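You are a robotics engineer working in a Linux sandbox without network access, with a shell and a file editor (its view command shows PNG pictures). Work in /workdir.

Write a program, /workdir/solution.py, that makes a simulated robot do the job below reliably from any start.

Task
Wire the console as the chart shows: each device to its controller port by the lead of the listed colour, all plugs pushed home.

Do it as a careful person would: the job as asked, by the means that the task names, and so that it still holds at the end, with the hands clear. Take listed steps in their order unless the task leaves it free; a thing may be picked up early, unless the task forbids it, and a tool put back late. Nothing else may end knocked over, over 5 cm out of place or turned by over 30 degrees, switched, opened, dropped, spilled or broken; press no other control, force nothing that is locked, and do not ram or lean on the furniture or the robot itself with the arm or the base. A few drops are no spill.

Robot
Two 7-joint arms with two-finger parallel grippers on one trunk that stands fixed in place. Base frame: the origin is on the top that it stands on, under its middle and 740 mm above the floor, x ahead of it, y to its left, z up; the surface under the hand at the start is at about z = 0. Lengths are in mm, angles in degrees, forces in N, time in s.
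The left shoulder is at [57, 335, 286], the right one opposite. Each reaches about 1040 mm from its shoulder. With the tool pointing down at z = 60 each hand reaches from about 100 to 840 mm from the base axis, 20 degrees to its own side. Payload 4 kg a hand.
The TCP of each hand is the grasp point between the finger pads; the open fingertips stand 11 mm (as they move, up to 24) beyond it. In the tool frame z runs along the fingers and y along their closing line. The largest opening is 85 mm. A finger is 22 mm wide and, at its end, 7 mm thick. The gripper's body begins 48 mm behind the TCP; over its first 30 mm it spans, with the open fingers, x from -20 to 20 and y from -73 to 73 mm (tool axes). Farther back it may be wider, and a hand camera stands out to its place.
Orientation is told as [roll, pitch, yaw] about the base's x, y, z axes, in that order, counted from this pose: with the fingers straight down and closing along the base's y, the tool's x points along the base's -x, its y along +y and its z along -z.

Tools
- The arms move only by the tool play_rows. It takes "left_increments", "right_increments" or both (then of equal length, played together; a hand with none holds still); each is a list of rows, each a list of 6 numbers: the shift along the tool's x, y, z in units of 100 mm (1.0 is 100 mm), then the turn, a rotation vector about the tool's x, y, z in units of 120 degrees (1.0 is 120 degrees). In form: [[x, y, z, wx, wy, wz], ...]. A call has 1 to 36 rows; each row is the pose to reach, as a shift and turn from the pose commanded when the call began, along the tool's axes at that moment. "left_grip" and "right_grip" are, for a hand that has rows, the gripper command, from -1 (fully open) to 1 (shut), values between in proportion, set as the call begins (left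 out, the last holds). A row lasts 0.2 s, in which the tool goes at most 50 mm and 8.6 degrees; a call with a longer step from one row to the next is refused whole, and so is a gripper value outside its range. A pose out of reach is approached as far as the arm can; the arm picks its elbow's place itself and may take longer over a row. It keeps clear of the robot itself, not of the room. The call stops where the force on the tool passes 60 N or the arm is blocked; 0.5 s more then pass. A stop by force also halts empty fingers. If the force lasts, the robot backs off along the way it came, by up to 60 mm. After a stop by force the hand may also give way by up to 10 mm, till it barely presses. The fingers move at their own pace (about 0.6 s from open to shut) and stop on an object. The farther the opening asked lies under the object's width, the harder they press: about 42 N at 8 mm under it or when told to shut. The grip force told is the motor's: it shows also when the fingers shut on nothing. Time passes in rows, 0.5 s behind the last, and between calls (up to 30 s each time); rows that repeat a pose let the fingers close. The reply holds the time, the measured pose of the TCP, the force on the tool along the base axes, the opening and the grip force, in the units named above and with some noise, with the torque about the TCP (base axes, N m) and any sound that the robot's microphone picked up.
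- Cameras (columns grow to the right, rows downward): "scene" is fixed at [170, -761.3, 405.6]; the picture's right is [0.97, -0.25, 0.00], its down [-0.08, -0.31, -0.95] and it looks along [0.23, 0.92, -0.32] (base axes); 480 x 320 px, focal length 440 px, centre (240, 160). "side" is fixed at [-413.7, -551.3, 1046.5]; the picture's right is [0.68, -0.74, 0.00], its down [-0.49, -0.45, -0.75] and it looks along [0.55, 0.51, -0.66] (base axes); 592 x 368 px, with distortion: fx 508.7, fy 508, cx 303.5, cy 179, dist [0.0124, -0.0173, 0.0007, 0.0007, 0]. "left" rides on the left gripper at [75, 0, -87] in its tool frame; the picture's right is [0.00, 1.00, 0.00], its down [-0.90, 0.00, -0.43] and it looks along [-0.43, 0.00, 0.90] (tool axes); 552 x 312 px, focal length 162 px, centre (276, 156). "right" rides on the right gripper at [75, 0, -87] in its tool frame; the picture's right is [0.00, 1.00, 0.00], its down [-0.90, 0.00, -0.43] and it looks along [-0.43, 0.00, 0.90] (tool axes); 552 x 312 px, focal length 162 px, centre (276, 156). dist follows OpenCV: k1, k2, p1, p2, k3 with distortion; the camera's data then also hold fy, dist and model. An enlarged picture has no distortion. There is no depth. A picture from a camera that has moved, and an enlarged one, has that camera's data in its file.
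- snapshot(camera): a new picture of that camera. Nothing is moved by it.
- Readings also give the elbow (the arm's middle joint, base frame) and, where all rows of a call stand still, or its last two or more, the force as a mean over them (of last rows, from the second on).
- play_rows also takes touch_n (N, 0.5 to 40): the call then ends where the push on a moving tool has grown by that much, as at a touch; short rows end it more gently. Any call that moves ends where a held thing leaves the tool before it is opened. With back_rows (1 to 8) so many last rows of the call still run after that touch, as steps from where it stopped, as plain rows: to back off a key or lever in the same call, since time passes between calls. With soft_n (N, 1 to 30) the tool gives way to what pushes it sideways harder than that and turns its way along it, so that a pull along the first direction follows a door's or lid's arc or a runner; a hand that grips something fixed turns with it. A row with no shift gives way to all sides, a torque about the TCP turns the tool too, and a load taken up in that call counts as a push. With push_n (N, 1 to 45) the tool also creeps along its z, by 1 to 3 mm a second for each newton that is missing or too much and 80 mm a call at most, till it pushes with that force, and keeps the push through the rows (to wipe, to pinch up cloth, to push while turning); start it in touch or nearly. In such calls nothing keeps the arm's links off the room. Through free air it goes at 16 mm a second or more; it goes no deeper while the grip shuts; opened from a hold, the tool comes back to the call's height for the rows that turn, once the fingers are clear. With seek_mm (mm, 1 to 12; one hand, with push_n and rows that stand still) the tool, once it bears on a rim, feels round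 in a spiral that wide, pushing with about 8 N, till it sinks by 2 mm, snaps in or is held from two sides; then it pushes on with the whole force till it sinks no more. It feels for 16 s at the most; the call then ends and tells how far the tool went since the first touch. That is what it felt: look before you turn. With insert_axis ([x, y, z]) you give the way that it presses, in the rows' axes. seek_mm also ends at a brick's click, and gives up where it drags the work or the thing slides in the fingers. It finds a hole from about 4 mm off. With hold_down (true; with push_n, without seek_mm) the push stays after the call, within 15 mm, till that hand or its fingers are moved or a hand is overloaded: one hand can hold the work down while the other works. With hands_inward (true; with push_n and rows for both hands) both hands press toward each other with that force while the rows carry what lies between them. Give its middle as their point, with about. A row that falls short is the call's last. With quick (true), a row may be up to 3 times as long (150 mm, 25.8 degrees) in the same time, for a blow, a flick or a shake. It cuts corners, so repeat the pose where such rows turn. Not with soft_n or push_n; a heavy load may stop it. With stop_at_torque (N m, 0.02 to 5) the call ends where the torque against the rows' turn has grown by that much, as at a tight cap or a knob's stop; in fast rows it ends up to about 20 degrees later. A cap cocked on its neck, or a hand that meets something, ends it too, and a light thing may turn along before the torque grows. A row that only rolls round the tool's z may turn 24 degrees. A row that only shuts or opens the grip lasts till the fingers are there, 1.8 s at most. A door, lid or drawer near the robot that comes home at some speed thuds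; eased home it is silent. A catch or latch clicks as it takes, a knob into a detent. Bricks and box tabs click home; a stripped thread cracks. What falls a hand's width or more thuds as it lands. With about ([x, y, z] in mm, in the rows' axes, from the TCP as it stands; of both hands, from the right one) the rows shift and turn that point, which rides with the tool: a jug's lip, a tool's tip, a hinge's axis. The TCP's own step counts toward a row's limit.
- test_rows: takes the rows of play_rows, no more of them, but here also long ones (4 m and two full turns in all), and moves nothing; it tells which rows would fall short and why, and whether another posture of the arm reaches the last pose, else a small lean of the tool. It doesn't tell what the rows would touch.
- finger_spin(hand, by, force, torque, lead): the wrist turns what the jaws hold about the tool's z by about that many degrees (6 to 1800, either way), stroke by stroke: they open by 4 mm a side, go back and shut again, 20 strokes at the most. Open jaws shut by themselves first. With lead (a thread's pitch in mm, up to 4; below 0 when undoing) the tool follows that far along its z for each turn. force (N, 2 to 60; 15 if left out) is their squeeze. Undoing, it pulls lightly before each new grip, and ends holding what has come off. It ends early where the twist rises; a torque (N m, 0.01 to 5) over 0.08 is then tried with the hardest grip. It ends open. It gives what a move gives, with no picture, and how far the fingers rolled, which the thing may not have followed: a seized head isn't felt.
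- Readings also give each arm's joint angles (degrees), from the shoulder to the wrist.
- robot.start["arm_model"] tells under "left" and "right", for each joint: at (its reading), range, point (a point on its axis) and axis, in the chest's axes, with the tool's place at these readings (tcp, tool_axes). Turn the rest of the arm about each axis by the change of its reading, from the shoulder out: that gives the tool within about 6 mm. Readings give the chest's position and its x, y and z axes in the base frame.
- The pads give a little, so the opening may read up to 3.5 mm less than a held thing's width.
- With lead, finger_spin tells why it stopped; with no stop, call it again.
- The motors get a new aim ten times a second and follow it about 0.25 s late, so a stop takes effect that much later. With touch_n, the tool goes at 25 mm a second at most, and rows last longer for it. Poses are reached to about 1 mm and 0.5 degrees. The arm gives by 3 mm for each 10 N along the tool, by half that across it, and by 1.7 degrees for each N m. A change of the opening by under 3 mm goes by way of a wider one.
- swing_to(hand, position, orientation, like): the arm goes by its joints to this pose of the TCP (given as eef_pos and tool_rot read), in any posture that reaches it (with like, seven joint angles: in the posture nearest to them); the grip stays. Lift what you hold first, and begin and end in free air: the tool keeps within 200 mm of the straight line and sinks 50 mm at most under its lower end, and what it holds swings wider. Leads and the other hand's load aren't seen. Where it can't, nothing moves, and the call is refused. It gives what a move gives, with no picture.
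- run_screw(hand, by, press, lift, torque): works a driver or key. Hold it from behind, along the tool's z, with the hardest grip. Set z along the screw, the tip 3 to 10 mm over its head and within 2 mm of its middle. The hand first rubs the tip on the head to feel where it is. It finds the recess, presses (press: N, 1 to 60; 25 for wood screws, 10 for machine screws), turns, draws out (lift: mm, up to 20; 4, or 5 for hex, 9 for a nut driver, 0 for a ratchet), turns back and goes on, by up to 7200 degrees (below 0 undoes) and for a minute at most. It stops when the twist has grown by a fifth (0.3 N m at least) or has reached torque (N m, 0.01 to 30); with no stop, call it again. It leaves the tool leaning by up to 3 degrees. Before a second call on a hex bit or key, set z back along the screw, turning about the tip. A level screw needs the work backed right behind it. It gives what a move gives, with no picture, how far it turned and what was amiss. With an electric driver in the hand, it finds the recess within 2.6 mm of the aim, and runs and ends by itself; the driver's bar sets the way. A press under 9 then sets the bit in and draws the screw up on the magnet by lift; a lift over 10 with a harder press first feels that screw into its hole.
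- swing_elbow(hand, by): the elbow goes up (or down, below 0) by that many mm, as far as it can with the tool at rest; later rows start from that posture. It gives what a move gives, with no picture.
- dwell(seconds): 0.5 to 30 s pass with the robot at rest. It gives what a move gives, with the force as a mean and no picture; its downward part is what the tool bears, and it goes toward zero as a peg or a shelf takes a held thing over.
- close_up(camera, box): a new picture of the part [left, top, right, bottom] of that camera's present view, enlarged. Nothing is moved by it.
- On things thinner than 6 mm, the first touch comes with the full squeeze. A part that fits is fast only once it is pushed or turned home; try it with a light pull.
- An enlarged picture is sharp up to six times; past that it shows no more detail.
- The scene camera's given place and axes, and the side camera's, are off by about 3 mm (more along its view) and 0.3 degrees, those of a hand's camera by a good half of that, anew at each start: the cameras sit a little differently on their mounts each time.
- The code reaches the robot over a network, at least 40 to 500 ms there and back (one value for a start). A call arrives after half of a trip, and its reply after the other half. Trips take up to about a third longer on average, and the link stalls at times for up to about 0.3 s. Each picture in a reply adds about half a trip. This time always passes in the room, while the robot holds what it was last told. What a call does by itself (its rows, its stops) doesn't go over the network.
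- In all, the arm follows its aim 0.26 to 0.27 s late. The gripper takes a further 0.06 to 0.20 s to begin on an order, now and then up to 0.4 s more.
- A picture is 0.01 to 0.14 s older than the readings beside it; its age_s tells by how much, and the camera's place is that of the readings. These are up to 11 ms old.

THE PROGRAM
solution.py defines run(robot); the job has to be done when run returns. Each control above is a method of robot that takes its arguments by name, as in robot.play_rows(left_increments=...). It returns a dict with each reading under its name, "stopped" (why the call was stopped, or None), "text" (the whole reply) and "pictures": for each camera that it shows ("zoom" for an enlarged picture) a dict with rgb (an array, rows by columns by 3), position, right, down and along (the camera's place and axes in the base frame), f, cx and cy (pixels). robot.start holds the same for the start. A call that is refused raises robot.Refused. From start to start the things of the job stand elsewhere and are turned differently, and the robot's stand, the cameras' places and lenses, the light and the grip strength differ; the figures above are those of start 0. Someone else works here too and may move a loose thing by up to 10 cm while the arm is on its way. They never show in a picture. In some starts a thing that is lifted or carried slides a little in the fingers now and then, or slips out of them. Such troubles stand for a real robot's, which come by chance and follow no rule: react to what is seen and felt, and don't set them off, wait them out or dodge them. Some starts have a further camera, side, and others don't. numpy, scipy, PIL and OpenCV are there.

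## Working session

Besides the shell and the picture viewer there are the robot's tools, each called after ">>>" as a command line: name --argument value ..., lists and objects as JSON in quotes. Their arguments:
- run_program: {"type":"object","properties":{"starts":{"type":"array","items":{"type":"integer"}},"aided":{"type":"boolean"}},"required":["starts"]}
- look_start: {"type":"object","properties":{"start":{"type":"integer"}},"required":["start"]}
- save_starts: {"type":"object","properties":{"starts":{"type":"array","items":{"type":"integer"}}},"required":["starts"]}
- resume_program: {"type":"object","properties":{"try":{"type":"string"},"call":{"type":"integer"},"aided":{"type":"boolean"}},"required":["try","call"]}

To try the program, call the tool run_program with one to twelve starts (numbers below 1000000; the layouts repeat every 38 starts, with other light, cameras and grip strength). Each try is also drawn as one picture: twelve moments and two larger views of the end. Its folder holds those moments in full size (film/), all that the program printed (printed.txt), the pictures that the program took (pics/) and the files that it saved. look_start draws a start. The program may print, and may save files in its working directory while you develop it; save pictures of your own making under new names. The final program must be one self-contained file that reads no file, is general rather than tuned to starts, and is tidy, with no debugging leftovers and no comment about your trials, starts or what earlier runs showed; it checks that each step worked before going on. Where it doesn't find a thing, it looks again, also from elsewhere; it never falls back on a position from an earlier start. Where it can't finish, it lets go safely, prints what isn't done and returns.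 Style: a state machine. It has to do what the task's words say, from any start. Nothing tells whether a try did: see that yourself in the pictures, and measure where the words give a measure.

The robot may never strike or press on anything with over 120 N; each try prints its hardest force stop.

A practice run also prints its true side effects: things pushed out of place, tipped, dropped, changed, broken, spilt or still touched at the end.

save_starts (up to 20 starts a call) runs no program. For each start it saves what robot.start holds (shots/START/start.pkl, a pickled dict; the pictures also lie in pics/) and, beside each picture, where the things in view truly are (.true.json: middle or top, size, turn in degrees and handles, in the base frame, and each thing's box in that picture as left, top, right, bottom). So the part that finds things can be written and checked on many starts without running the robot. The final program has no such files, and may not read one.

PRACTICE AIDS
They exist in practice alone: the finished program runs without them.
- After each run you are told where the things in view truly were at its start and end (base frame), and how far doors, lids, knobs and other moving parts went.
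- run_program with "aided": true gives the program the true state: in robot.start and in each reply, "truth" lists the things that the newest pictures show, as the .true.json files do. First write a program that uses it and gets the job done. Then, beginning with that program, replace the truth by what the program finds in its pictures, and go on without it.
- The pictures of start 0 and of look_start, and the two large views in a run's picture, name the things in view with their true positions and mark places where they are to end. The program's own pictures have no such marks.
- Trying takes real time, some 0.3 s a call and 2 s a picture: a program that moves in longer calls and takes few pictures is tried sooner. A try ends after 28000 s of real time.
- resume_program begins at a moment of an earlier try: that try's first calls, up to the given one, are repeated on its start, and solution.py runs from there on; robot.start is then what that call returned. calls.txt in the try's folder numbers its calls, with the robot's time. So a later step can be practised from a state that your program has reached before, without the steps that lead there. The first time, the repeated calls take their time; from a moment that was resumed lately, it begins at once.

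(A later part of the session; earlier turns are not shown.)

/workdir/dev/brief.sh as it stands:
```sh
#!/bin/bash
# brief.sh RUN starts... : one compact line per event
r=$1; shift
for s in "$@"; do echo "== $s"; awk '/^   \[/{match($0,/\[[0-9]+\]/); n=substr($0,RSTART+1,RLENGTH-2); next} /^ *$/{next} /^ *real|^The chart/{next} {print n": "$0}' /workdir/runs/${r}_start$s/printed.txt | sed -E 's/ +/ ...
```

>>> run_program --starts '[22,12,0,2,4,5,6,8]'

```text
start 22: the program ran to its end; ended at 1023 s after 508 calls; force stops 0; side effects: none; picture: runs/015_start22/film.png
truly, at the start (base frame, mm): green lead middle [404.0, 453.0, 2.0]; green plug middle [383.0, 335.0, 7.0], turned -138.0 degrees; green plug middle [418.0, 335.0, 7.0], turned -6.0 degrees; yellow lead middle [206.0, 433.0, 6.0]; yellow plug middle [161.0, 330.0, 6.0], turned -26.0 degrees; yellow plug middle [190.0, 314.0, 6.0], turned -5.0 degrees; blue lead middle [515.0, 426.0, 2.0]; blue plug middle [528.0, 307.0, 7.0], turned -162.0 degrees; blue plug middle [561.0, 316.0, 7.0], turned 7.0 degrees; white lead middle [324.0, 468.0, 3.0]; white plug middle [319.0, 360.0, 7.0], turned 166.0 degrees; white plug middle [351.0, 343.0, 7.0], turned 2.0 degrees; red lead middle [284.0, 442.0, 3.0]; red plug middle [248.0, 318.0, 6.0], turned -13.0 degrees; red plug middle [283.0, 334.0, 6.0], turned -18.0 degrees; wiring console middle [298.0, 70.0, 32.0], turned -77.0 degrees
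truly, at the end (base frame, mm): green lead middle [311.0, 169.0, 76.0]; green plug middle [309.0, 200.0, 58.0], turned 87.0 degrees; green plug middle [237.0, 155.0, 58.0], turned -140.0 degrees; yellow lead middle [302.0, 83.0, 75.0]; yellow plug middle [254.0, 83.0, 58.0], turned 54.0 degrees; yellow plug middle [323.0, 140.0, 61.0], turned 30.0 degrees; blue lead middle [333.0, 170.0, 77.0]; blue plug middle [337.0, 80.0, 58.0], turned 37.0 degrees; blue plug middle [229.0, 191.0, 58.0], turned 1.0 degrees; white lead middle [278.0, 38.0, 77.0]; white plug middle [352.0, 19.0, 58.0], turned -165.0 degrees; white plug middle [282.0, -33.0, 58.0], turned 138.0 degrees; red lead middle [291.0, -58.0, 78.0]; red plug middle [265.0, 39.0, 58.0], turned 139.0 degrees; red plug middle [366.0, -41.0, 58.0], turned -104.0 degrees; wiring console middle [298.0, 70.0, 32.0], turned -77.0 degrees
                                                                                                                                                                                                                                                                                                                                                                                                                                                                                                                                                                                                                                                                                                                                                                                                                                                                                                                                                                                                                                                                                                                                                                                                                                                                                                                                                                                                                                                                                                                                                       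                                                                                                                                                                                                                                                                                                                                                                                                                                                                                                                                                                                                                                                                                                                                                                                                                                                                                                                                                                                                                                 real 1607 s

start 12: the program ran to its end; ended at 837 s after 473 calls; force stops 0; side effects: none; picture: runs/015_start12/film.png
truly, at the start (base frame, mm): green lead middle [542.0, 266.0, 2.0]; green plug middle [453.0, 188.0, 7.0], turned -177.0 degrees; green plug middle [479.0, 165.0, 7.0], turned -45.0 degrees; yellow lead middle [399.0, 486.0, 2.0]; yellow plug middle [340.0, 383.0, 7.0], turned -35.0 degrees; yellow plug middle [373.0, 370.0, 7.0], turned -34.0 degrees; blue lead middle [620.0, 217.0, 2.0]; blue plug middle [521.0, 151.0, 7.0], turned 136.0 degrees; blue plug middle [544.0, 125.0, 7.0], turned -55.0 degrees; white lead middle [516.0, 325.0, 2.0]; white plug middle [420.0, 254.0, 7.0], turned -109.0 degrees; white plug middle [445.0, 229.0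, 7.0], turned -50.0 degrees; red lead middle [431.0, 379.0, 2.0]; red plug middle [331.0, 314.0, 7.0], turned 156.0 degrees; red plug middle [354.0, 288.0, 7.0], turned -52.0 degrees; wiring chart middle [381.0, -155.0, 133.0], turned -136.0 degrees
truly, at the end (base frame, mm): green lead middle [280.0, 205.0, 78.0]; green plug middle [294.0, 188.0, 58.0], turned 85.0 degrees; green plug middle [365.0, 141.0, 58.0], turned 134.0 degrees; yellow lead middle [302.0, 141.0, 67.0]; yellow plug middle [236.0, 142.0, 58.0], turned 65.0 degrees; yellow plug middle [316.0, 103.0, 58.0], turned -143.0 degrees; blue lead middle [339.0, 118.0, 73.0]; blue plug middle [323.0, 210.0, 58.0], turned 72.0 degrees; blue plug middle [267.0, 65.0, 58.0], turned 24.0 degrees; white lead middle [146.0, -3.0, 55.0]; white plug middle [142.0, 69.0, 58.0], turned -168.0 degrees; white plug middle [218.0, 27.0, 58.0], turned -83.0 degrees; red lead middle [124.0, 53.0, 84.0]; red plug middle [200.0, 115.0, 58.0], turned -167.0 degrees; red plug middle [169.0, -11.0, 58.0], turned -136.0 degrees; wiring console middle [242.0, 97.0, 32.0], turned -142.0 degrees
                                                                                                                                                                                                                                                                                                                                                                                                                                                                                                                                                                                                                                                                                                                                                                                                                                                                                                                                                                                                                                                                                                                                                                                                                                                                                       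                                                                                                                                                                                                                                                                                                                                                                                                                                                                                                                                                                                                                                                                                                                                                                                                                                                                                                                                                                                                                                                                                                                                                                                                                                                                                                 real 1403 s

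start 0: the program ran to its end; ended at 1303 s after 696 calls; force stops 0; side effects: none; picture: runs/015_start0/film.png
truly, at the start (base frame, mm): green lead middle [415.0, 288.0, 2.0]; green plug middle [388.0, 171.0, 7.0], turned -140.0 degrees; green plug middle [423.0, 169.0, 7.0], turned -9.0 degrees; yellow lead middle [162.0, 309.0, 2.0]; yellow plug middle [145.0, 191.0, 7.0], turned -8.0 degrees; yellow plug middle [180.0, 192.0, 7.0], turned -33.0 degrees; blue lead middle [520.0, 275.0, 2.0]; blue plug middle [541.0, 157.0, 7.0], turned -158.0 degrees; blue plug middle [574.0, 168.0, 7.0], turned 12.0 degrees; white lead middle [335.0, 311.0, 2.0]; white plug middle [318.0, 193.0, 7.0], turned -136.0 degrees; white plug middle [353.0, 193.0, 7.0], turned -4.0 degrees; red lead middle [240.0, 310.0, 2.0]; red plug middle [248.0, 190.0, 7.0], turned -144.0 degrees; red plug middle [282.0, 198.0, 7.0], turned 9.0 degrees; wiring console middle [286.0, -64.0, 32.0], turned -103.0 degrees
truly, at the end (base frame, mm): green lead middle [294.0, 53.0, 86.0]; green plug middle [268.0, 39.0, 58.0], turned 149.0 degrees; green plug middle [352.0, 48.0, 58.0], turned 91.0 degrees; yellow lead middle [307.0, -57.0, 66.0]; yellow plug middle [252.0, -33.0, 58.0], turned -58.0 degrees; yellow plug middle [339.0, -12.0, 58.0], turned -83.0 degrees; blue lead middle [341.0, 19.0, 85.0]; blue plug middle [277.0, 75.0, 58.0], turned -166.0 degrees; blue plug middle [325.0, -73.0, 59.0], turned -23.0 degrees; white lead middle [285.0, -202.0, 62.0]; white plug middle [225.0, -149.0, 58.0], turned 126.0 degrees; white plug middle [311.0, -133.0, 58.0], turned -84.0 degrees; red lead middle [234.0, -149.0, 65.0]; red plug middle [242.0, -77.0, 58.0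], turned 4.0 degrees; red plug middle [297.0, -193.0, 58.0], turned -103.0 degrees; wiring console middle [286.0, -64.0, 32.0], turned -103.0 degrees
truly, parts that move: door lever turns from 0 (shut) to 40 (open) degrees: -0 at the start, -0 to -0 on the way, -0 at the end
                                                                                                                                                                                                                                                                                                                                                                                                                                                                                                                                                                                                                                                                                                                                                                                                                                                                                                                                                                                                                                                                                                                                                                                                                                                                                                                                                                                                                                                                                                                                                                                                                                                                                                                                                                                                                                                                                                                                                                                                                                                                                                                                                                                                        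                                                                                                                                                                                                                                                                                                                                                                                real 2010 s

start 2: the program ran to its end; ended at 1069 s after 497 calls; force stops 0; side effects: none; picture: runs/015_start2/film.png
truly, at the start (base frame, mm): green lead middle [455.0, 497.0, 2.0]; green plug middle [440.0, 379.0, 7.0], turned -135.0 degrees; green plug middle [475.0, 380.0, 7.0], turned -3.0 degrees; yellow lead middle [216.0, 541.0, 2.0]; yellow plug middle [222.0, 422.0, 7.0], turned 3.0 degrees; yellow plug middle [257.0, 429.0, 7.0], turned -22.0 degrees; blue lead middle [629.0, 476.0, 2.0]; blue plug middle [572.0, 371.0, 7.0], turned 164.0 degrees; blue plug middle [605.0, 359.0, 7.0], turned -27.0 degrees; white lead middle [396.0, 502.0, 2.0]; white plug middle [373.0, 385.0, 7.0], turned -139.0 degrees; white plug middle [408.0, 383.0, 7.0], turned -7.0 degrees; red lead middle [317.0, 544.0, 2.0]; red plug middle [300.0, 426.0, 7.0], turned -164.0 degrees; red plug middle [334.0, 426.0, 7.0], turned -3.0 degrees; wiring chart middle [594.0, 103.0, 133.0], turned -90.0 degrees
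truly, at the end (base frame, mm): green lead middle [385.0, 235.0, 80.0]; green plug middle [393.0, 277.0, 58.0], turned 69.0 degrees; green plug middle [309.0, 261.0, 58.0], turned -98.0 degrees; yellow lead middle [368.0, 161.0, 72.0]; yellow plug middle [298.0, 188.0, 58.0], turned 159.0 degrees; yellow plug middle [383.0, 215.0, 58.0], turned 69.0 degrees; blue lead middle [306.0, 195.0, 85.0]; blue plug middle [374.0, 154.0, 58.0], turned 145.0 degrees; blue plug middle [315.0, 298.0, 58.0], turned 109.0 degrees; white lead middle [282.0, 57.0, 67.0]; white plug middle [365.0, 93.0, 58.0], turned -102.0 degrees; white plug middle [280.0, 71.0, 58.0], turned -115.0 degrees; red lead middle [268.0, 71.0, 81.0]; red plug middle [292.0, 144.0, 58.0], turned 22.0 degrees; red plug middle [355.0, 31.0, 58.0], turned 171.0 degrees; wiring console middle [334.0, 160.0, 32.0], turned -99.0 degrees
                                                                                                                                                                                                                                                                                                                                                                                                                                                                                                                                                                                                                                                                                                                                                                                                                                                                                                                                                                                                                                                                                                                                                                                                                                                                                                                                                                                                                                                                                                                                                   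                                                                                                                                                                                                                                                                                                                                                                                                                                                                                                                                                                                                                                                                                                                                                                                                                                                                                                                                                                                                                                     real 1625 s

start 4: the program ran to its end; ended at 1153 s after 483 calls; force stops 0; side effects: none; picture: runs/015_start4/film.png
truly, at the start (base frame, mm): green lead middle [466.0, 544.0, 2.0]; green plug middle [441.0, 428.0, 7.0], turned -129.0 degrees; green plug middle [476.0, 425.0, 7.0], turned -8.0 degrees; yellow lead middle [286.0, 543.0, 3.0]; yellow plug middle [222.0, 442.0, 6.0], turned -25.0 degrees; yellow plug middle [253.0, 428.0, 6.0], turned -19.0 degrees; blue lead middle [534.0, 562.0, 2.0]; blue plug middle [558.0, 445.0, 7.0], turned -156.0 degrees; blue plug middle [590.0, 457.0, 7.0], turned 10.0 degrees; white lead middle [375.0, 531.0, 2.0]; white plug middle [367.0, 412.0, 7.0], turned -140.0 degrees; white plug middle [401.0, 414.0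, 7.0], turned -1.0 degrees; red lead middle [317.0, 557.0, 4.0]; red plug middle [303.0, 438.0, 6.0], turned 177.0 degrees; red plug middle [332.0, 441.0, 6.0], turned 177.0 degrees; wiring console middle [377.0, 157.0, 32.0], turned -90.0 degrees
truly, at the end (base frame, mm): green lead middle [363.0, 295.0, 88.0]; green plug middle [417.0, 281.0, 59.0], turned -99.0 degrees; green plug middle [337.0, 253.0, 58.0], turned -25.0 degrees; yellow lead middle [331.0, 235.0, 76.0]; yellow plug middle [417.0, 219.0, 58.0], turned 62.0 degrees; yellow plug middle [337.0, 179.0, 58.0], turned -121.0 degrees; blue lead middle [396.0, 250.0, 70.0]; blue plug middle [337.0, 291.0, 58.0], turned 114.0 degrees; blue plug middle [417.0, 157.0, 58.0], turned -86.0 degrees; white lead middle [404.0, 23.0, 66.0]; white plug middle [337.0, 60.0, 58.0], turned -124.0 degrees; white plug middle [417.0, 95.0, 58.0], turned 37.0 degrees; red lead middle [346.0, 60.0, 66.0]; red plug middle [337.0, 135.0, 58.0], turned 73.0 degrees; red plug middle [418.0, 33.0, 58.0], turned -70.0 degrees; wiring console middle [377.0, 157.0, 32.0], turned -90.0 degrees
                                                                                                                                                                                                                                                                                                                                                                                                                                                                                                                                                                                                                                                                                                                                                                                                                                                                                                                                                                                                                                                                                                                                                                                                                                                                                          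                                                                                                                                                                                                                                                                                                                                                                                                                                                                                                                                                                                                                                                                                                                                                                                                                                                                                                                                                                                                                                                                                                                                                                                                                                                                                              real 1614 s

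start 5: the program ran to its end; ended at 2074 s after 1049 calls; force stops 1, the hardest at 124 N; side effects: console was pushed out of place; blue lead is still touched; picture: runs/015_start5/film.png
truly, at the start (base frame, mm): green lead middle [456.0, 452.0, 2.0]; green plug middle [432.0, 335.0, 7.0], turned -139.0 degrees; green plug middle [466.0, 333.0, 7.0], turned -8.0 degrees; yellow lead middle [263.0, 433.0, 2.0]; yellow plug middle [219.0, 322.0, 7.0], turned -21.0 degrees; yellow plug middle [254.0, 315.0, 7.0], turned -47.0 degrees; blue lead middle [538.0, 457.0, 2.0]; blue plug middle [562.0, 340.0, 7.0], turned -156.0 degrees; blue plug middle [595.0, 352.0, 7.0], turned 13.0 degrees; white lead middle [386.0, 425.0, 2.0]; white plug middle [365.0, 308.0, 7.0], turned -137.0 degrees; white plug middle [399.0, 307.0, 7.0], turned -6.0 degrees; red lead middle [344.0, 495.0, 2.0]; red plug middle [312.0, 380.0, 7.0], turned -164.0 degrees; red plug middle [346.0, 375.0, 7.0], turned -10.0 degrees; wiring console middle [343.0, 57.0, 32.0], turned -85.0 degrees
truly, at the end (base frame, mm): green lead middle [375.0, 334.0, 77.0]; green plug middle [375.0, 377.0, 58.0], turned -136.0 degrees; green plug middle [460.0, 382.0, 58.0], turned -48.0 degrees; yellow lead middle [359.0, 363.0, 73.0]; yellow plug middle [443.0, 322.0, 58.0], turned 67.0 degrees; yellow plug middle [355.0, 306.0, 58.0], turned -175.0 degrees; blue lead middle [244.0, 255.0, 99.0]; blue plug middle [272.0, 365.0, 7.0], turned -38.0 degrees; blue plug middle [302.0, 244.0, 210.0], turned 168.0 degrees; white lead middle [379.0, 136.0, 62.0]; white plug middle [409.0, 203.0, 58.0], turned -104.0 degrees; white plug middle [322.0, 192.0, 58.0], turned 1.0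 degrees; red lead middle [353.0, 179.0, 78.0]; red plug middle [343.0, 263.0, 58.0], turned 71.0 degrees; red plug middle [392.0, 143.0, 58.0], turned -60.0 degrees; wiring console middle [387.0, 273.0, 32.0], turned -106.0 degrees
truly, parts that move: door lever turns from 0 (shut) to 40 (open) degrees: -0 at the start, -0 to -0 on the way, -0 at the end
                                                                                                                                                                                                                                                                                                                                                                                                                                                                                                                                                                                                                                                                                                                                                                                                                                                                                                                                                                                                                                                                                                                                                                                                                                                                                                                                                                                                                                                                                                                                                                                                                                                                                                                                                                                                                                                                                                                                                                                                                                                                                                                      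                                                                                                                                                                                                                                                                                                                                                                                                                                                                  real 4005 s

start 6: the program ran to its end; ended at 1372 s after 651 calls; force stops 0; side effects: none; picture: runs/015_start6/film.png
truly, at the start (base frame, mm): green lead middle [449.0, 473.0, 2.0]; green plug middle [437.0, 354.0, 7.0], turned -133.0 degrees; green plug middle [472.0, 356.0, 7.0], turned -2.0 degrees; yellow lead middle [172.0, 493.0, 2.0]; yellow plug middle [178.0, 374.0, 7.0], turned 3.0 degrees; yellow plug middle [213.0, 381.0, 7.0], turned -23.0 degrees; blue lead middle [530.0, 507.0, 2.0]; blue plug middle [528.0, 387.0, 7.0], turned -169.0 degrees; blue plug middle [562.0, 392.0, 7.0], turned 0.0 degrees; white lead middle [385.0, 507.0, 2.0]; white plug middle [369.0, 389.0, 7.0], turned -136.0 degrees; white plug middle [403.0, 390.0, 7.0], turned -4.0 degrees; red lead middle [281.0, 484.0, 2.0]; red plug middle [295.0, 365.0, 7.0], turned -141.0 degrees; red plug middle [329.0, 375.0, 7.0], turned 12.0 degrees; wiring console middle [353.0, 117.0, 32.0], turned -81.0 degrees
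truly, at the end (base frame, mm): green lead middle [360.0, 204.0, 80.0]; green plug middle [374.0, 246.0, 58.0], turned 79.0 degrees; green plug middle [299.0, 206.0, 59.0], turned -162.0 degrees; yellow lead middle [345.0, 101.0, 78.0]; yellow plug middle [310.0, 133.0, 58.0], turned 102.0 degrees; yellow plug middle [383.0, 184.0, 58.0], turned 54.0 degrees; blue lead middle [284.0, 186.0, 78.0]; blue plug middle [393.0, 123.0, 58.0], turned 84.0 degrees; blue plug middle [293.0, 243.0, 58.0], turned -159.0 degrees; white lead middle [394.0, -16.0, 61.0]; white plug middle [328.0, 16.0, 58.0], turned -141.0 degrees; white plug middle [402.0, 62.0, 58.0], turned 54.0 degrees; red lead middle [333.0, 19.0, 86.0]; red plug middle [412.0, 1.0, 58.0], turned 82.0 degrees; red plug middle [317.0, 89.0, 58.0], turned -163.0 degrees; wiring console middle [353.0, 117.0, 32.0], turned -81.0 degrees
                                                                                                                                                                                                                                                                                                                                                                                                                                                                                                                                                                                                                                                                                                                                                                                                                                                                                                                                                                                                                                                                                                                                                                                                                                                                                                                                                                                                                                                                                                                                                    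                                                                                                                                                                                                                                                                                                                                                                                                                                                                                                                                                                                                                                                                                                                                                                                                                                                                                                                                                                                                                                    real 2016 s

start 8: the program ran to its end; ended at 964 s after 398 calls; force stops 0; side effects: none; picture: runs/015_start8/film.png
truly, at the start (base frame, mm): green lead middle [562.0, 214.0, 2.0]; green plug middle [473.0, 136.0, 7.0], turned -124.0 degrees; green plug middle [499.0, 113.0, 7.0], turned -46.0 degrees; yellow lead middle [416.0, 379.0, 2.0]; yellow plug middle [312.0, 320.0, 7.0], turned -60.0 degrees; yellow plug middle [334.0, 293.0, 7.0], turned -86.0 degrees; blue lead middle [652.0, 114.0, 2.0]; blue plug middle [561.0, 38.0, 7.0], turned 142.0 degrees; blue plug middle [586.0, 14.0, 7.0], turned -49.0 degrees; white lead middle [519.0, 248.0, 4.0]; white plug middle [417.0, 184.0, 6.0], turned 128.0 degrees; white plug middle [442.0, 158.0, 6.0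], turned 134.0 degrees; red lead middle [501.0, 284.0, 2.0]; red plug middle [389.0, 248.0, 7.0], turned -175.0 degrees; red plug middle [400.0, 221.0, 7.0], turned -60.0 degrees; wiring console middle [266.0, 24.0, 32.0], turned -132.0 degrees
truly, at the end (base frame, mm): green lead middle [337.0, 167.0, 66.0]; green plug middle [379.0, 89.0, 58.0], turned 30.0 degrees; green plug middle [301.0, 122.0, 58.0], turned 163.0 degrees; yellow lead middle [280.0, -2.0, 78.0]; yellow plug middle [251.0, 68.0, 58.0], turned 139.0 degrees; yellow plug middle [337.0, 43.0, 58.0], turned 19.0 degrees; blue lead middle [360.0, 61.0, 73.0]; blue plug middle [326.0, 150.0, 58.0], turned 81.0 degrees; blue plug middle [295.0, -3.0, 58.0], turned 15.0 degrees; white lead middle [168.0, -85.0, 55.0]; white plug middle [254.0, -49.0, 58.0], turned 138.0 degrees; white plug middle [171.0, -20.0, 58.0], turned -139.0 degrees; red lead middle [176.0, -174.0, 38.0]; red plug middle [212.0, -95.0, 58.0], turned -114.0 degrees; red plug middle [14.0, -218.0, 7.0], turned 101.0 degrees; wiring console middle [266.0, 24.0, 32.0], turned -132.0 degrees
                                                                                                                                                                                                                                                                                                                                                                                                                                                                                                                                                                                                                                                                                                                                                                                                                                                                                                                                                                                                                                                                                                                                                                                                                                                                                               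                                                                                                                                                                                                                                                                                                                                                                                                                                                                                                                                                                                                                                                                                                                                                                                                                                                                                                                                                                                                                                                                                                                                                                                                                                                                                         real 1476 s
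```

```bash
cd /workdir; cat > dev/b2.sh <<'E'
#!/bin/bash
W=${W:-420} /workdir/dev/brief.sh "$@" | sed -E 's/np.float64//g; s/gauge [^|]*\| //g; s/side [^|]*\| //g; s/\| \|/|/g; s/\| \|/|/g; s/console 0\.[0-9]+ [0-9] 0\.[0-9] \| //; s/slant //; s/False/F/g; s/ True//g'
E
chmod +x dev/b2.sh; dev/b2.sh 015 5 8 | cut -c1-380 | head -75
```

```text
== 5
| found [(-248 43 -6), (-244 77 -7)]
27: T white at [-248 43] 35 c141  | landing READY LAMP [220 -180] -54 | feel 5.2 | depth 19.1 [0.7 0.5] 6.8 | HOME READY LAMP. | found [(169 -173 -97)]
58: T white at [169 -173] 50 c275  | feel 0.1 [2.2 0.1] | depth 6.1 [5.7 1] 1.7 F | gauge 0.34 [5.4 0.3 -15.6] 26
83: !! 'gauge': the hand has no room at OUT 3. | laying 1 [340 20] 5 110 | found [(335 17 13)]
98: T white at [335 17] 35 c147  | feel 0.9 [-0.5 -0.6] | depth 17.8 [0.1 -0.7] 7.1 | HOME OUT 3. | console 0.74 3 1.1 | found [(-325 -3 -13), (-318 31 -13)]
128: T red at [-318 31] 35 c143  | landing BUZZER [200 -200] -72 | gauge 0.29 [6.3 -1.2 -6.7] 19
143: !! 'gauge': the hand has no room at BUZZER. | laying 1 [400 -120] 5 112 | found [(397 -119 -19)]
166: T red at [397 -119] 35 c145  | landing BUZZER [140 -200] -86 | skipped [261 -329 490] | skipped [261 -329 440] | skipped [341 -329 440] | ring {} | swept F | ring {} | feel 1.3 [-0.1 0.3] | depth 4.1 [-5.1 -1.1] 1.2 F | ring {} | swept F | ring {} | feel 2.3 [-1.5 -0.1] | depth 13.6 [-0.5 0
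220: T red at [158 -129] 110 c58 F  | laying 1 [180 -260] -95 302 | found [(177 -253 -88)]
233: T red at [177 -253] 42 c126  | feel 1.2 [-1.9 -0.5] | depth 17.0 [-2.6 -0.4] 5.5 | HOME OUT 1. | found [(-277 -100 -18), (-265 -67 -19)]
264: T yellow at [-277 -100] 35 c165  | landing GUARD SWITCH [-320 -20] -167 | feel 0.5 [1 0.3] | depth 17.0 [-0.3 0.4] 3.5 | HOME GUARD SWITCH. | found [(-325 -7 167)]
293: T yellow at [-325 -7] 35 c150  | feel 0.0 [0.2 0.4] | depth 16.7 [-0.1 0.6] 8.8 | HOME IN 4. | found [(-261 242 15), (-269 276 16)]
324: T blue at [-261 242] 35 c344  | landing IN 1 [-380 -0] 171
336: !! 'carry': there is no free way for the arm. | laying 1 [-360 -120] -95 161 | found [(-356 -120 -116)]
356: T blue at [-356 -120] 35 c162  | landing CUBE SENSOR [-260 20] -176
371: !! 'carry': there is no free way for the arm. | laying 1 [400 -120] 5 129 | found [(395 -119 -23)]
399: T blue at [395 -119] 35 c315  | landing IN 1 [-360 60] 156 | skipped [260 -327 490] | skipped [260 -327 440] | skipped [340 -327 440] | ring {} | swept F | feel 0.1 [2.4 -0.8] | depth 16.1 [2.4 -1] 5.8 | HOME IN 1. | found [(-330 -4 151)]
464: T blue at [-330 -4] 110 c82 F  | laying 1 [-440 -20] -155 308 | found [(-436 -19 171)]
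477: T blue at [-436 -19] 110 c63 F  | laying 2 [-420 60] -155 334 | found [(-416 59 158)]
490: T blue at [-416 59] 90 c22 F  | laying 3 [-300 200] 25 510 | found [(-316 175 37)]
507: T blue at [-316 175] 35 c232  | console 0.51 43 48.0 | ring {} | swept F | ring {} | swept F | ring {} | feel 0.7 [0.4 0.2] | depth 14.6 [0.4 -0.4] 8.7 F | swept F | feel 4.9 | depth 11.6 [2.3 -1.1] 8.5 F | swept F | feel 3.0 [-8
590: !! 'draw_back': the plug didn't go home in CUBE SENSOR. | laying 4 [-400 -180] -126 189 | found [(-357 -157 -123)]
600: T blue at [-357 -157] 35 c612  | ring {} | swept F | ring {} | swept F | ring {} | feel 1.2 [0.5 -0.5] | depth -0.7 [-7 7.3] 2.4 F | gauge 0.25 [-2.2 0.8 -6.2] 4
638: !! 'gauge': it can't be seen how the plug sits in the fingers. | laying 5 [-360 -240] -106 236 | found [(-268 73 -1), (-269 49 3)]
648: !! 'approach': the hand has no room at the green plug. | Unplugging the lead, as no loose blue plug is found. | side 45 c155
671: !! 'regrip': the hand was stopped on its way to the standing plug. | found [(-266 -85 -165)] | Unplugging the lead, as the hand has no room at the blue plug. | side 75 c170
681: !! 'regrip': the fingers closed to 2 mm, not on a plug. | found [(-209 -29 142)]
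688: !! 'approach': a swing ended early: None. | found [(-381 64 14), (-379 85 5)]
693: T green at [-381 64] 110 c366 F  |
696: !! 'take': the fingers came down on something. | found [(-377 80 3), (-379 64 9)]
709: T green at [-379 64] 90 c590 F  |
712: !! 'take': the fingers came down on something. | found [(-380 66 12)]
717: T green at [-380 66] 50 c580  | landing START BUTTON [-320 -160] -134 | console 0.49 209 209.8 | feel 0.5 [2.4 -0.2] | depth 16.8 [9.1 -0.9] 9.0 F | swept F | feel 4.7 | depth 8.0 [-1.9 2.2] 3.9 F | swept F | feel 0.9 [0.6 -0] | depth 9.3 [3.2 0.9
784: !! 'draw_back': the plug didn't go home in START BUTTON. | laying 1 [-180 -280] -74 165 | found [(-184 -266 -72)]
795: T green at [-184 -266] 35 c71  | landing IN 2 [-120 -280] -96 | console 0.6 6 2.1 | ring {} | swept F | ring {} | feel 1.0 [-0.5 -0.7] | depth 15.4 [-3.6 0.1] 1.0 | HOME IN 2. | found [(-78 -154 -153)]
839: T green at [-78 -154] 145 c174 F  | laying 1 [-120 -300] -94 421 | found [(-121 -302 -77)]
852: T green at [-121 -302] 35 c98  | console 0.61 5 1.8 | feel 1.5 [0.2 -0.9] | depth 15.7 [0.9 -0.4] 3.0 | HOME START BUTTON. | console 0.61 5 1.9 | found [(-56 -138 160)]
886: !! 'approach': the hand has no room at the blue plug. | found [(-56 -137 159)]
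888: !! 'approach': the hand has no room at the blue plug. | found [(-56 -138 159)]
890: !! 'approach': the hand has no room at the blue plug. | found [(-56 -137 159)]
2 892: !! 'approach': the hand has no room at the blue plug. | found [(-56 -138 159)]
5 896: !! 'approach': the hand has no room at the blue plug. | found [(-56 -137 159)]
906: !! 'approach': the hand has no room at the blue plug. | found [(-56 -137 160)]
3 908: !! 'approach': the hand has no room at the blue plug. | found [(-56 -137 159)]
914: !! 'approach': the hand has no room at the blue plug. | Not done: the blue lead isn't in IN 1; the blue lead isn't in CUBE SENSOR; the plugs haven't had their last check
== 8
| found [(-217 40 -6), (-220 4 -11)]
24: T white at [-217 40] 35 c159  | landing OUT 3 [340 -80] -9 | feel 4.9 | depth 14.1 [1.5 0.4] 3.4 | HOME OUT 3. | found [(366 -83 -15)]
58: T white at [366 -83] 42 c185  | feel 1.5 [-0.3 0.5] | depth 14.5 [-0.6 0.1] 3.9 | HOME READY LAMP. | found [(-236 -33 -16), (-249 -60 -23)]
87: T red at [-249 -60] 50 c433  | landing BUZZER [340 -80] -29 | feel 1.7 [-1.1 -0.3] | depth 13.7 [-0.2 -1.9] 2.2 | HOME BUZZER. | found [(348 -24 -36)]
115: !! 'approach': there is no free way for the arm. | found [(-244 -130 -10), (-250 -165 -11)]
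119: T yellow at [-244 -130] 35 c126  | landing GUARD SWITCH [-300 -20] -166 | feel 2.4 [-0.9 -0.4] | depth 14.1 [0.5 0.3] 3.6 | HOME GUARD SWITCH. | found [(-350 -73 -140)]
146: T yellow at [-350 -73] 35 c122  | feel 5.5 | depth 14.2 [1 0.8] 4.6 | HOME IN 4. | found [(348 -24 -37)]
174: !! 'approach': there is no free way for the arm. | found [(-208 242 0), (-208 208 -1)]
178: T blue at [-208 208] 50 c318  | landing IN 1 [-320 -200] -139 | feel 3.8 | depth 13.6 [0.5 -1] 4.3 | HOME IN 1. | found [(-347 -215 -135)]
203: T blue at [-347 -215] 35 c168  | feel 2.3 [-1.8 0.5] | depth 14.3 [-0.2 -0.1] 1.8 | HOME CUBE SENSOR. | found [(348 -24 -36)]
231: !! 'approach': there is no free way for the arm. | found [(-221 78 1), (-223 112 2)]
235: T green at [-221 78] 35 c126  | landing START BUTTON [-340 -80] -151 | feel 2.6 [-2 -0.3] | depth 15.4 [-0.7 -0.2] 2.9 | HOME START BUTTON. | found [(-447 59 178)]
268: T green at [-447 59] 35 c210  | feel 1.0 [0.9 1.4] | depth 14.5 [0.5 0.6] 3.5 | HOME IN 2. | found [(349 -24 -36)]
26 301: !! 'approach': there is no free way for the arm. | found [(348 -24 -36)]
353: !! 'approach': there is no free way for the arm. | Not done: the red lead isn't in OUT 1; the plugs haven't had their last check
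```

```bash
cd /workdir; ls; ls dev dev/src; wc -l dev/src/*; cat dev/b2.sh
```

```text
dev
pics
runs
shots
solution.py
start0
view
dev:
at.py
b2.sh
base.py
brief.sh
build.sh
e1.py
exp1.py
exp2.py
feas.py
gather.py
held012.pkl
held_set.py
kin.py
lib.py
meas.py
meas2.py
meas3.py
meas4.py
meas5.py
mon.sh
mont.py
pick.py
pp.py
replay.py
showlog.py
showpics.py
sol.py
solution_v4dev.py
src
src_v1
src_v2
src_v3
src_v4
sub.py
t_aim.py
t_cal.py
t_ch.py
t_col.py
t_con.py
t_held.py
t_held2.py
t_ins.py
t_lay.py
t_map.py
t_pass.py
t_pin.py
t_pl.py
t_pl2.py
t_plan.py
t_r.py
t_r2.py
t_ref.py
t_tab.py
t_touch.py
t_x.py
wrap.py
x_aim.py

dev/src:
a_core.py
b_motion.py
c_view.py
d_console.py
e_chart.py
f_plugs.py
f_table.py
g_plan.py
h_job.py
  366 dev/src/a_core.py
  195 dev/src/b_motion.py
  110 dev/src/c_view.py
  101 dev/src/d_console.py
  102 dev/src/e_chart.py
  179 dev/src/f_plugs.py
   26 dev/src/f_table.py
  289 dev/src/g_plan.py
  552 dev/src/h_job.py
 1920 total
#!/bin/bash
W=${W:-420} /workdir/dev/brief.sh "$@" | sed -E 's/np.float64//g; s/gauge [^|]*\| //g; s/side [^|]*\| //g; s/\| \|/|/g; s/\| \|/|/g; s/console 0\.[0-9]+ [0-9] 0\.[0-9] \| //; s/slant //; s/False/F/g; s/ True//g'
```

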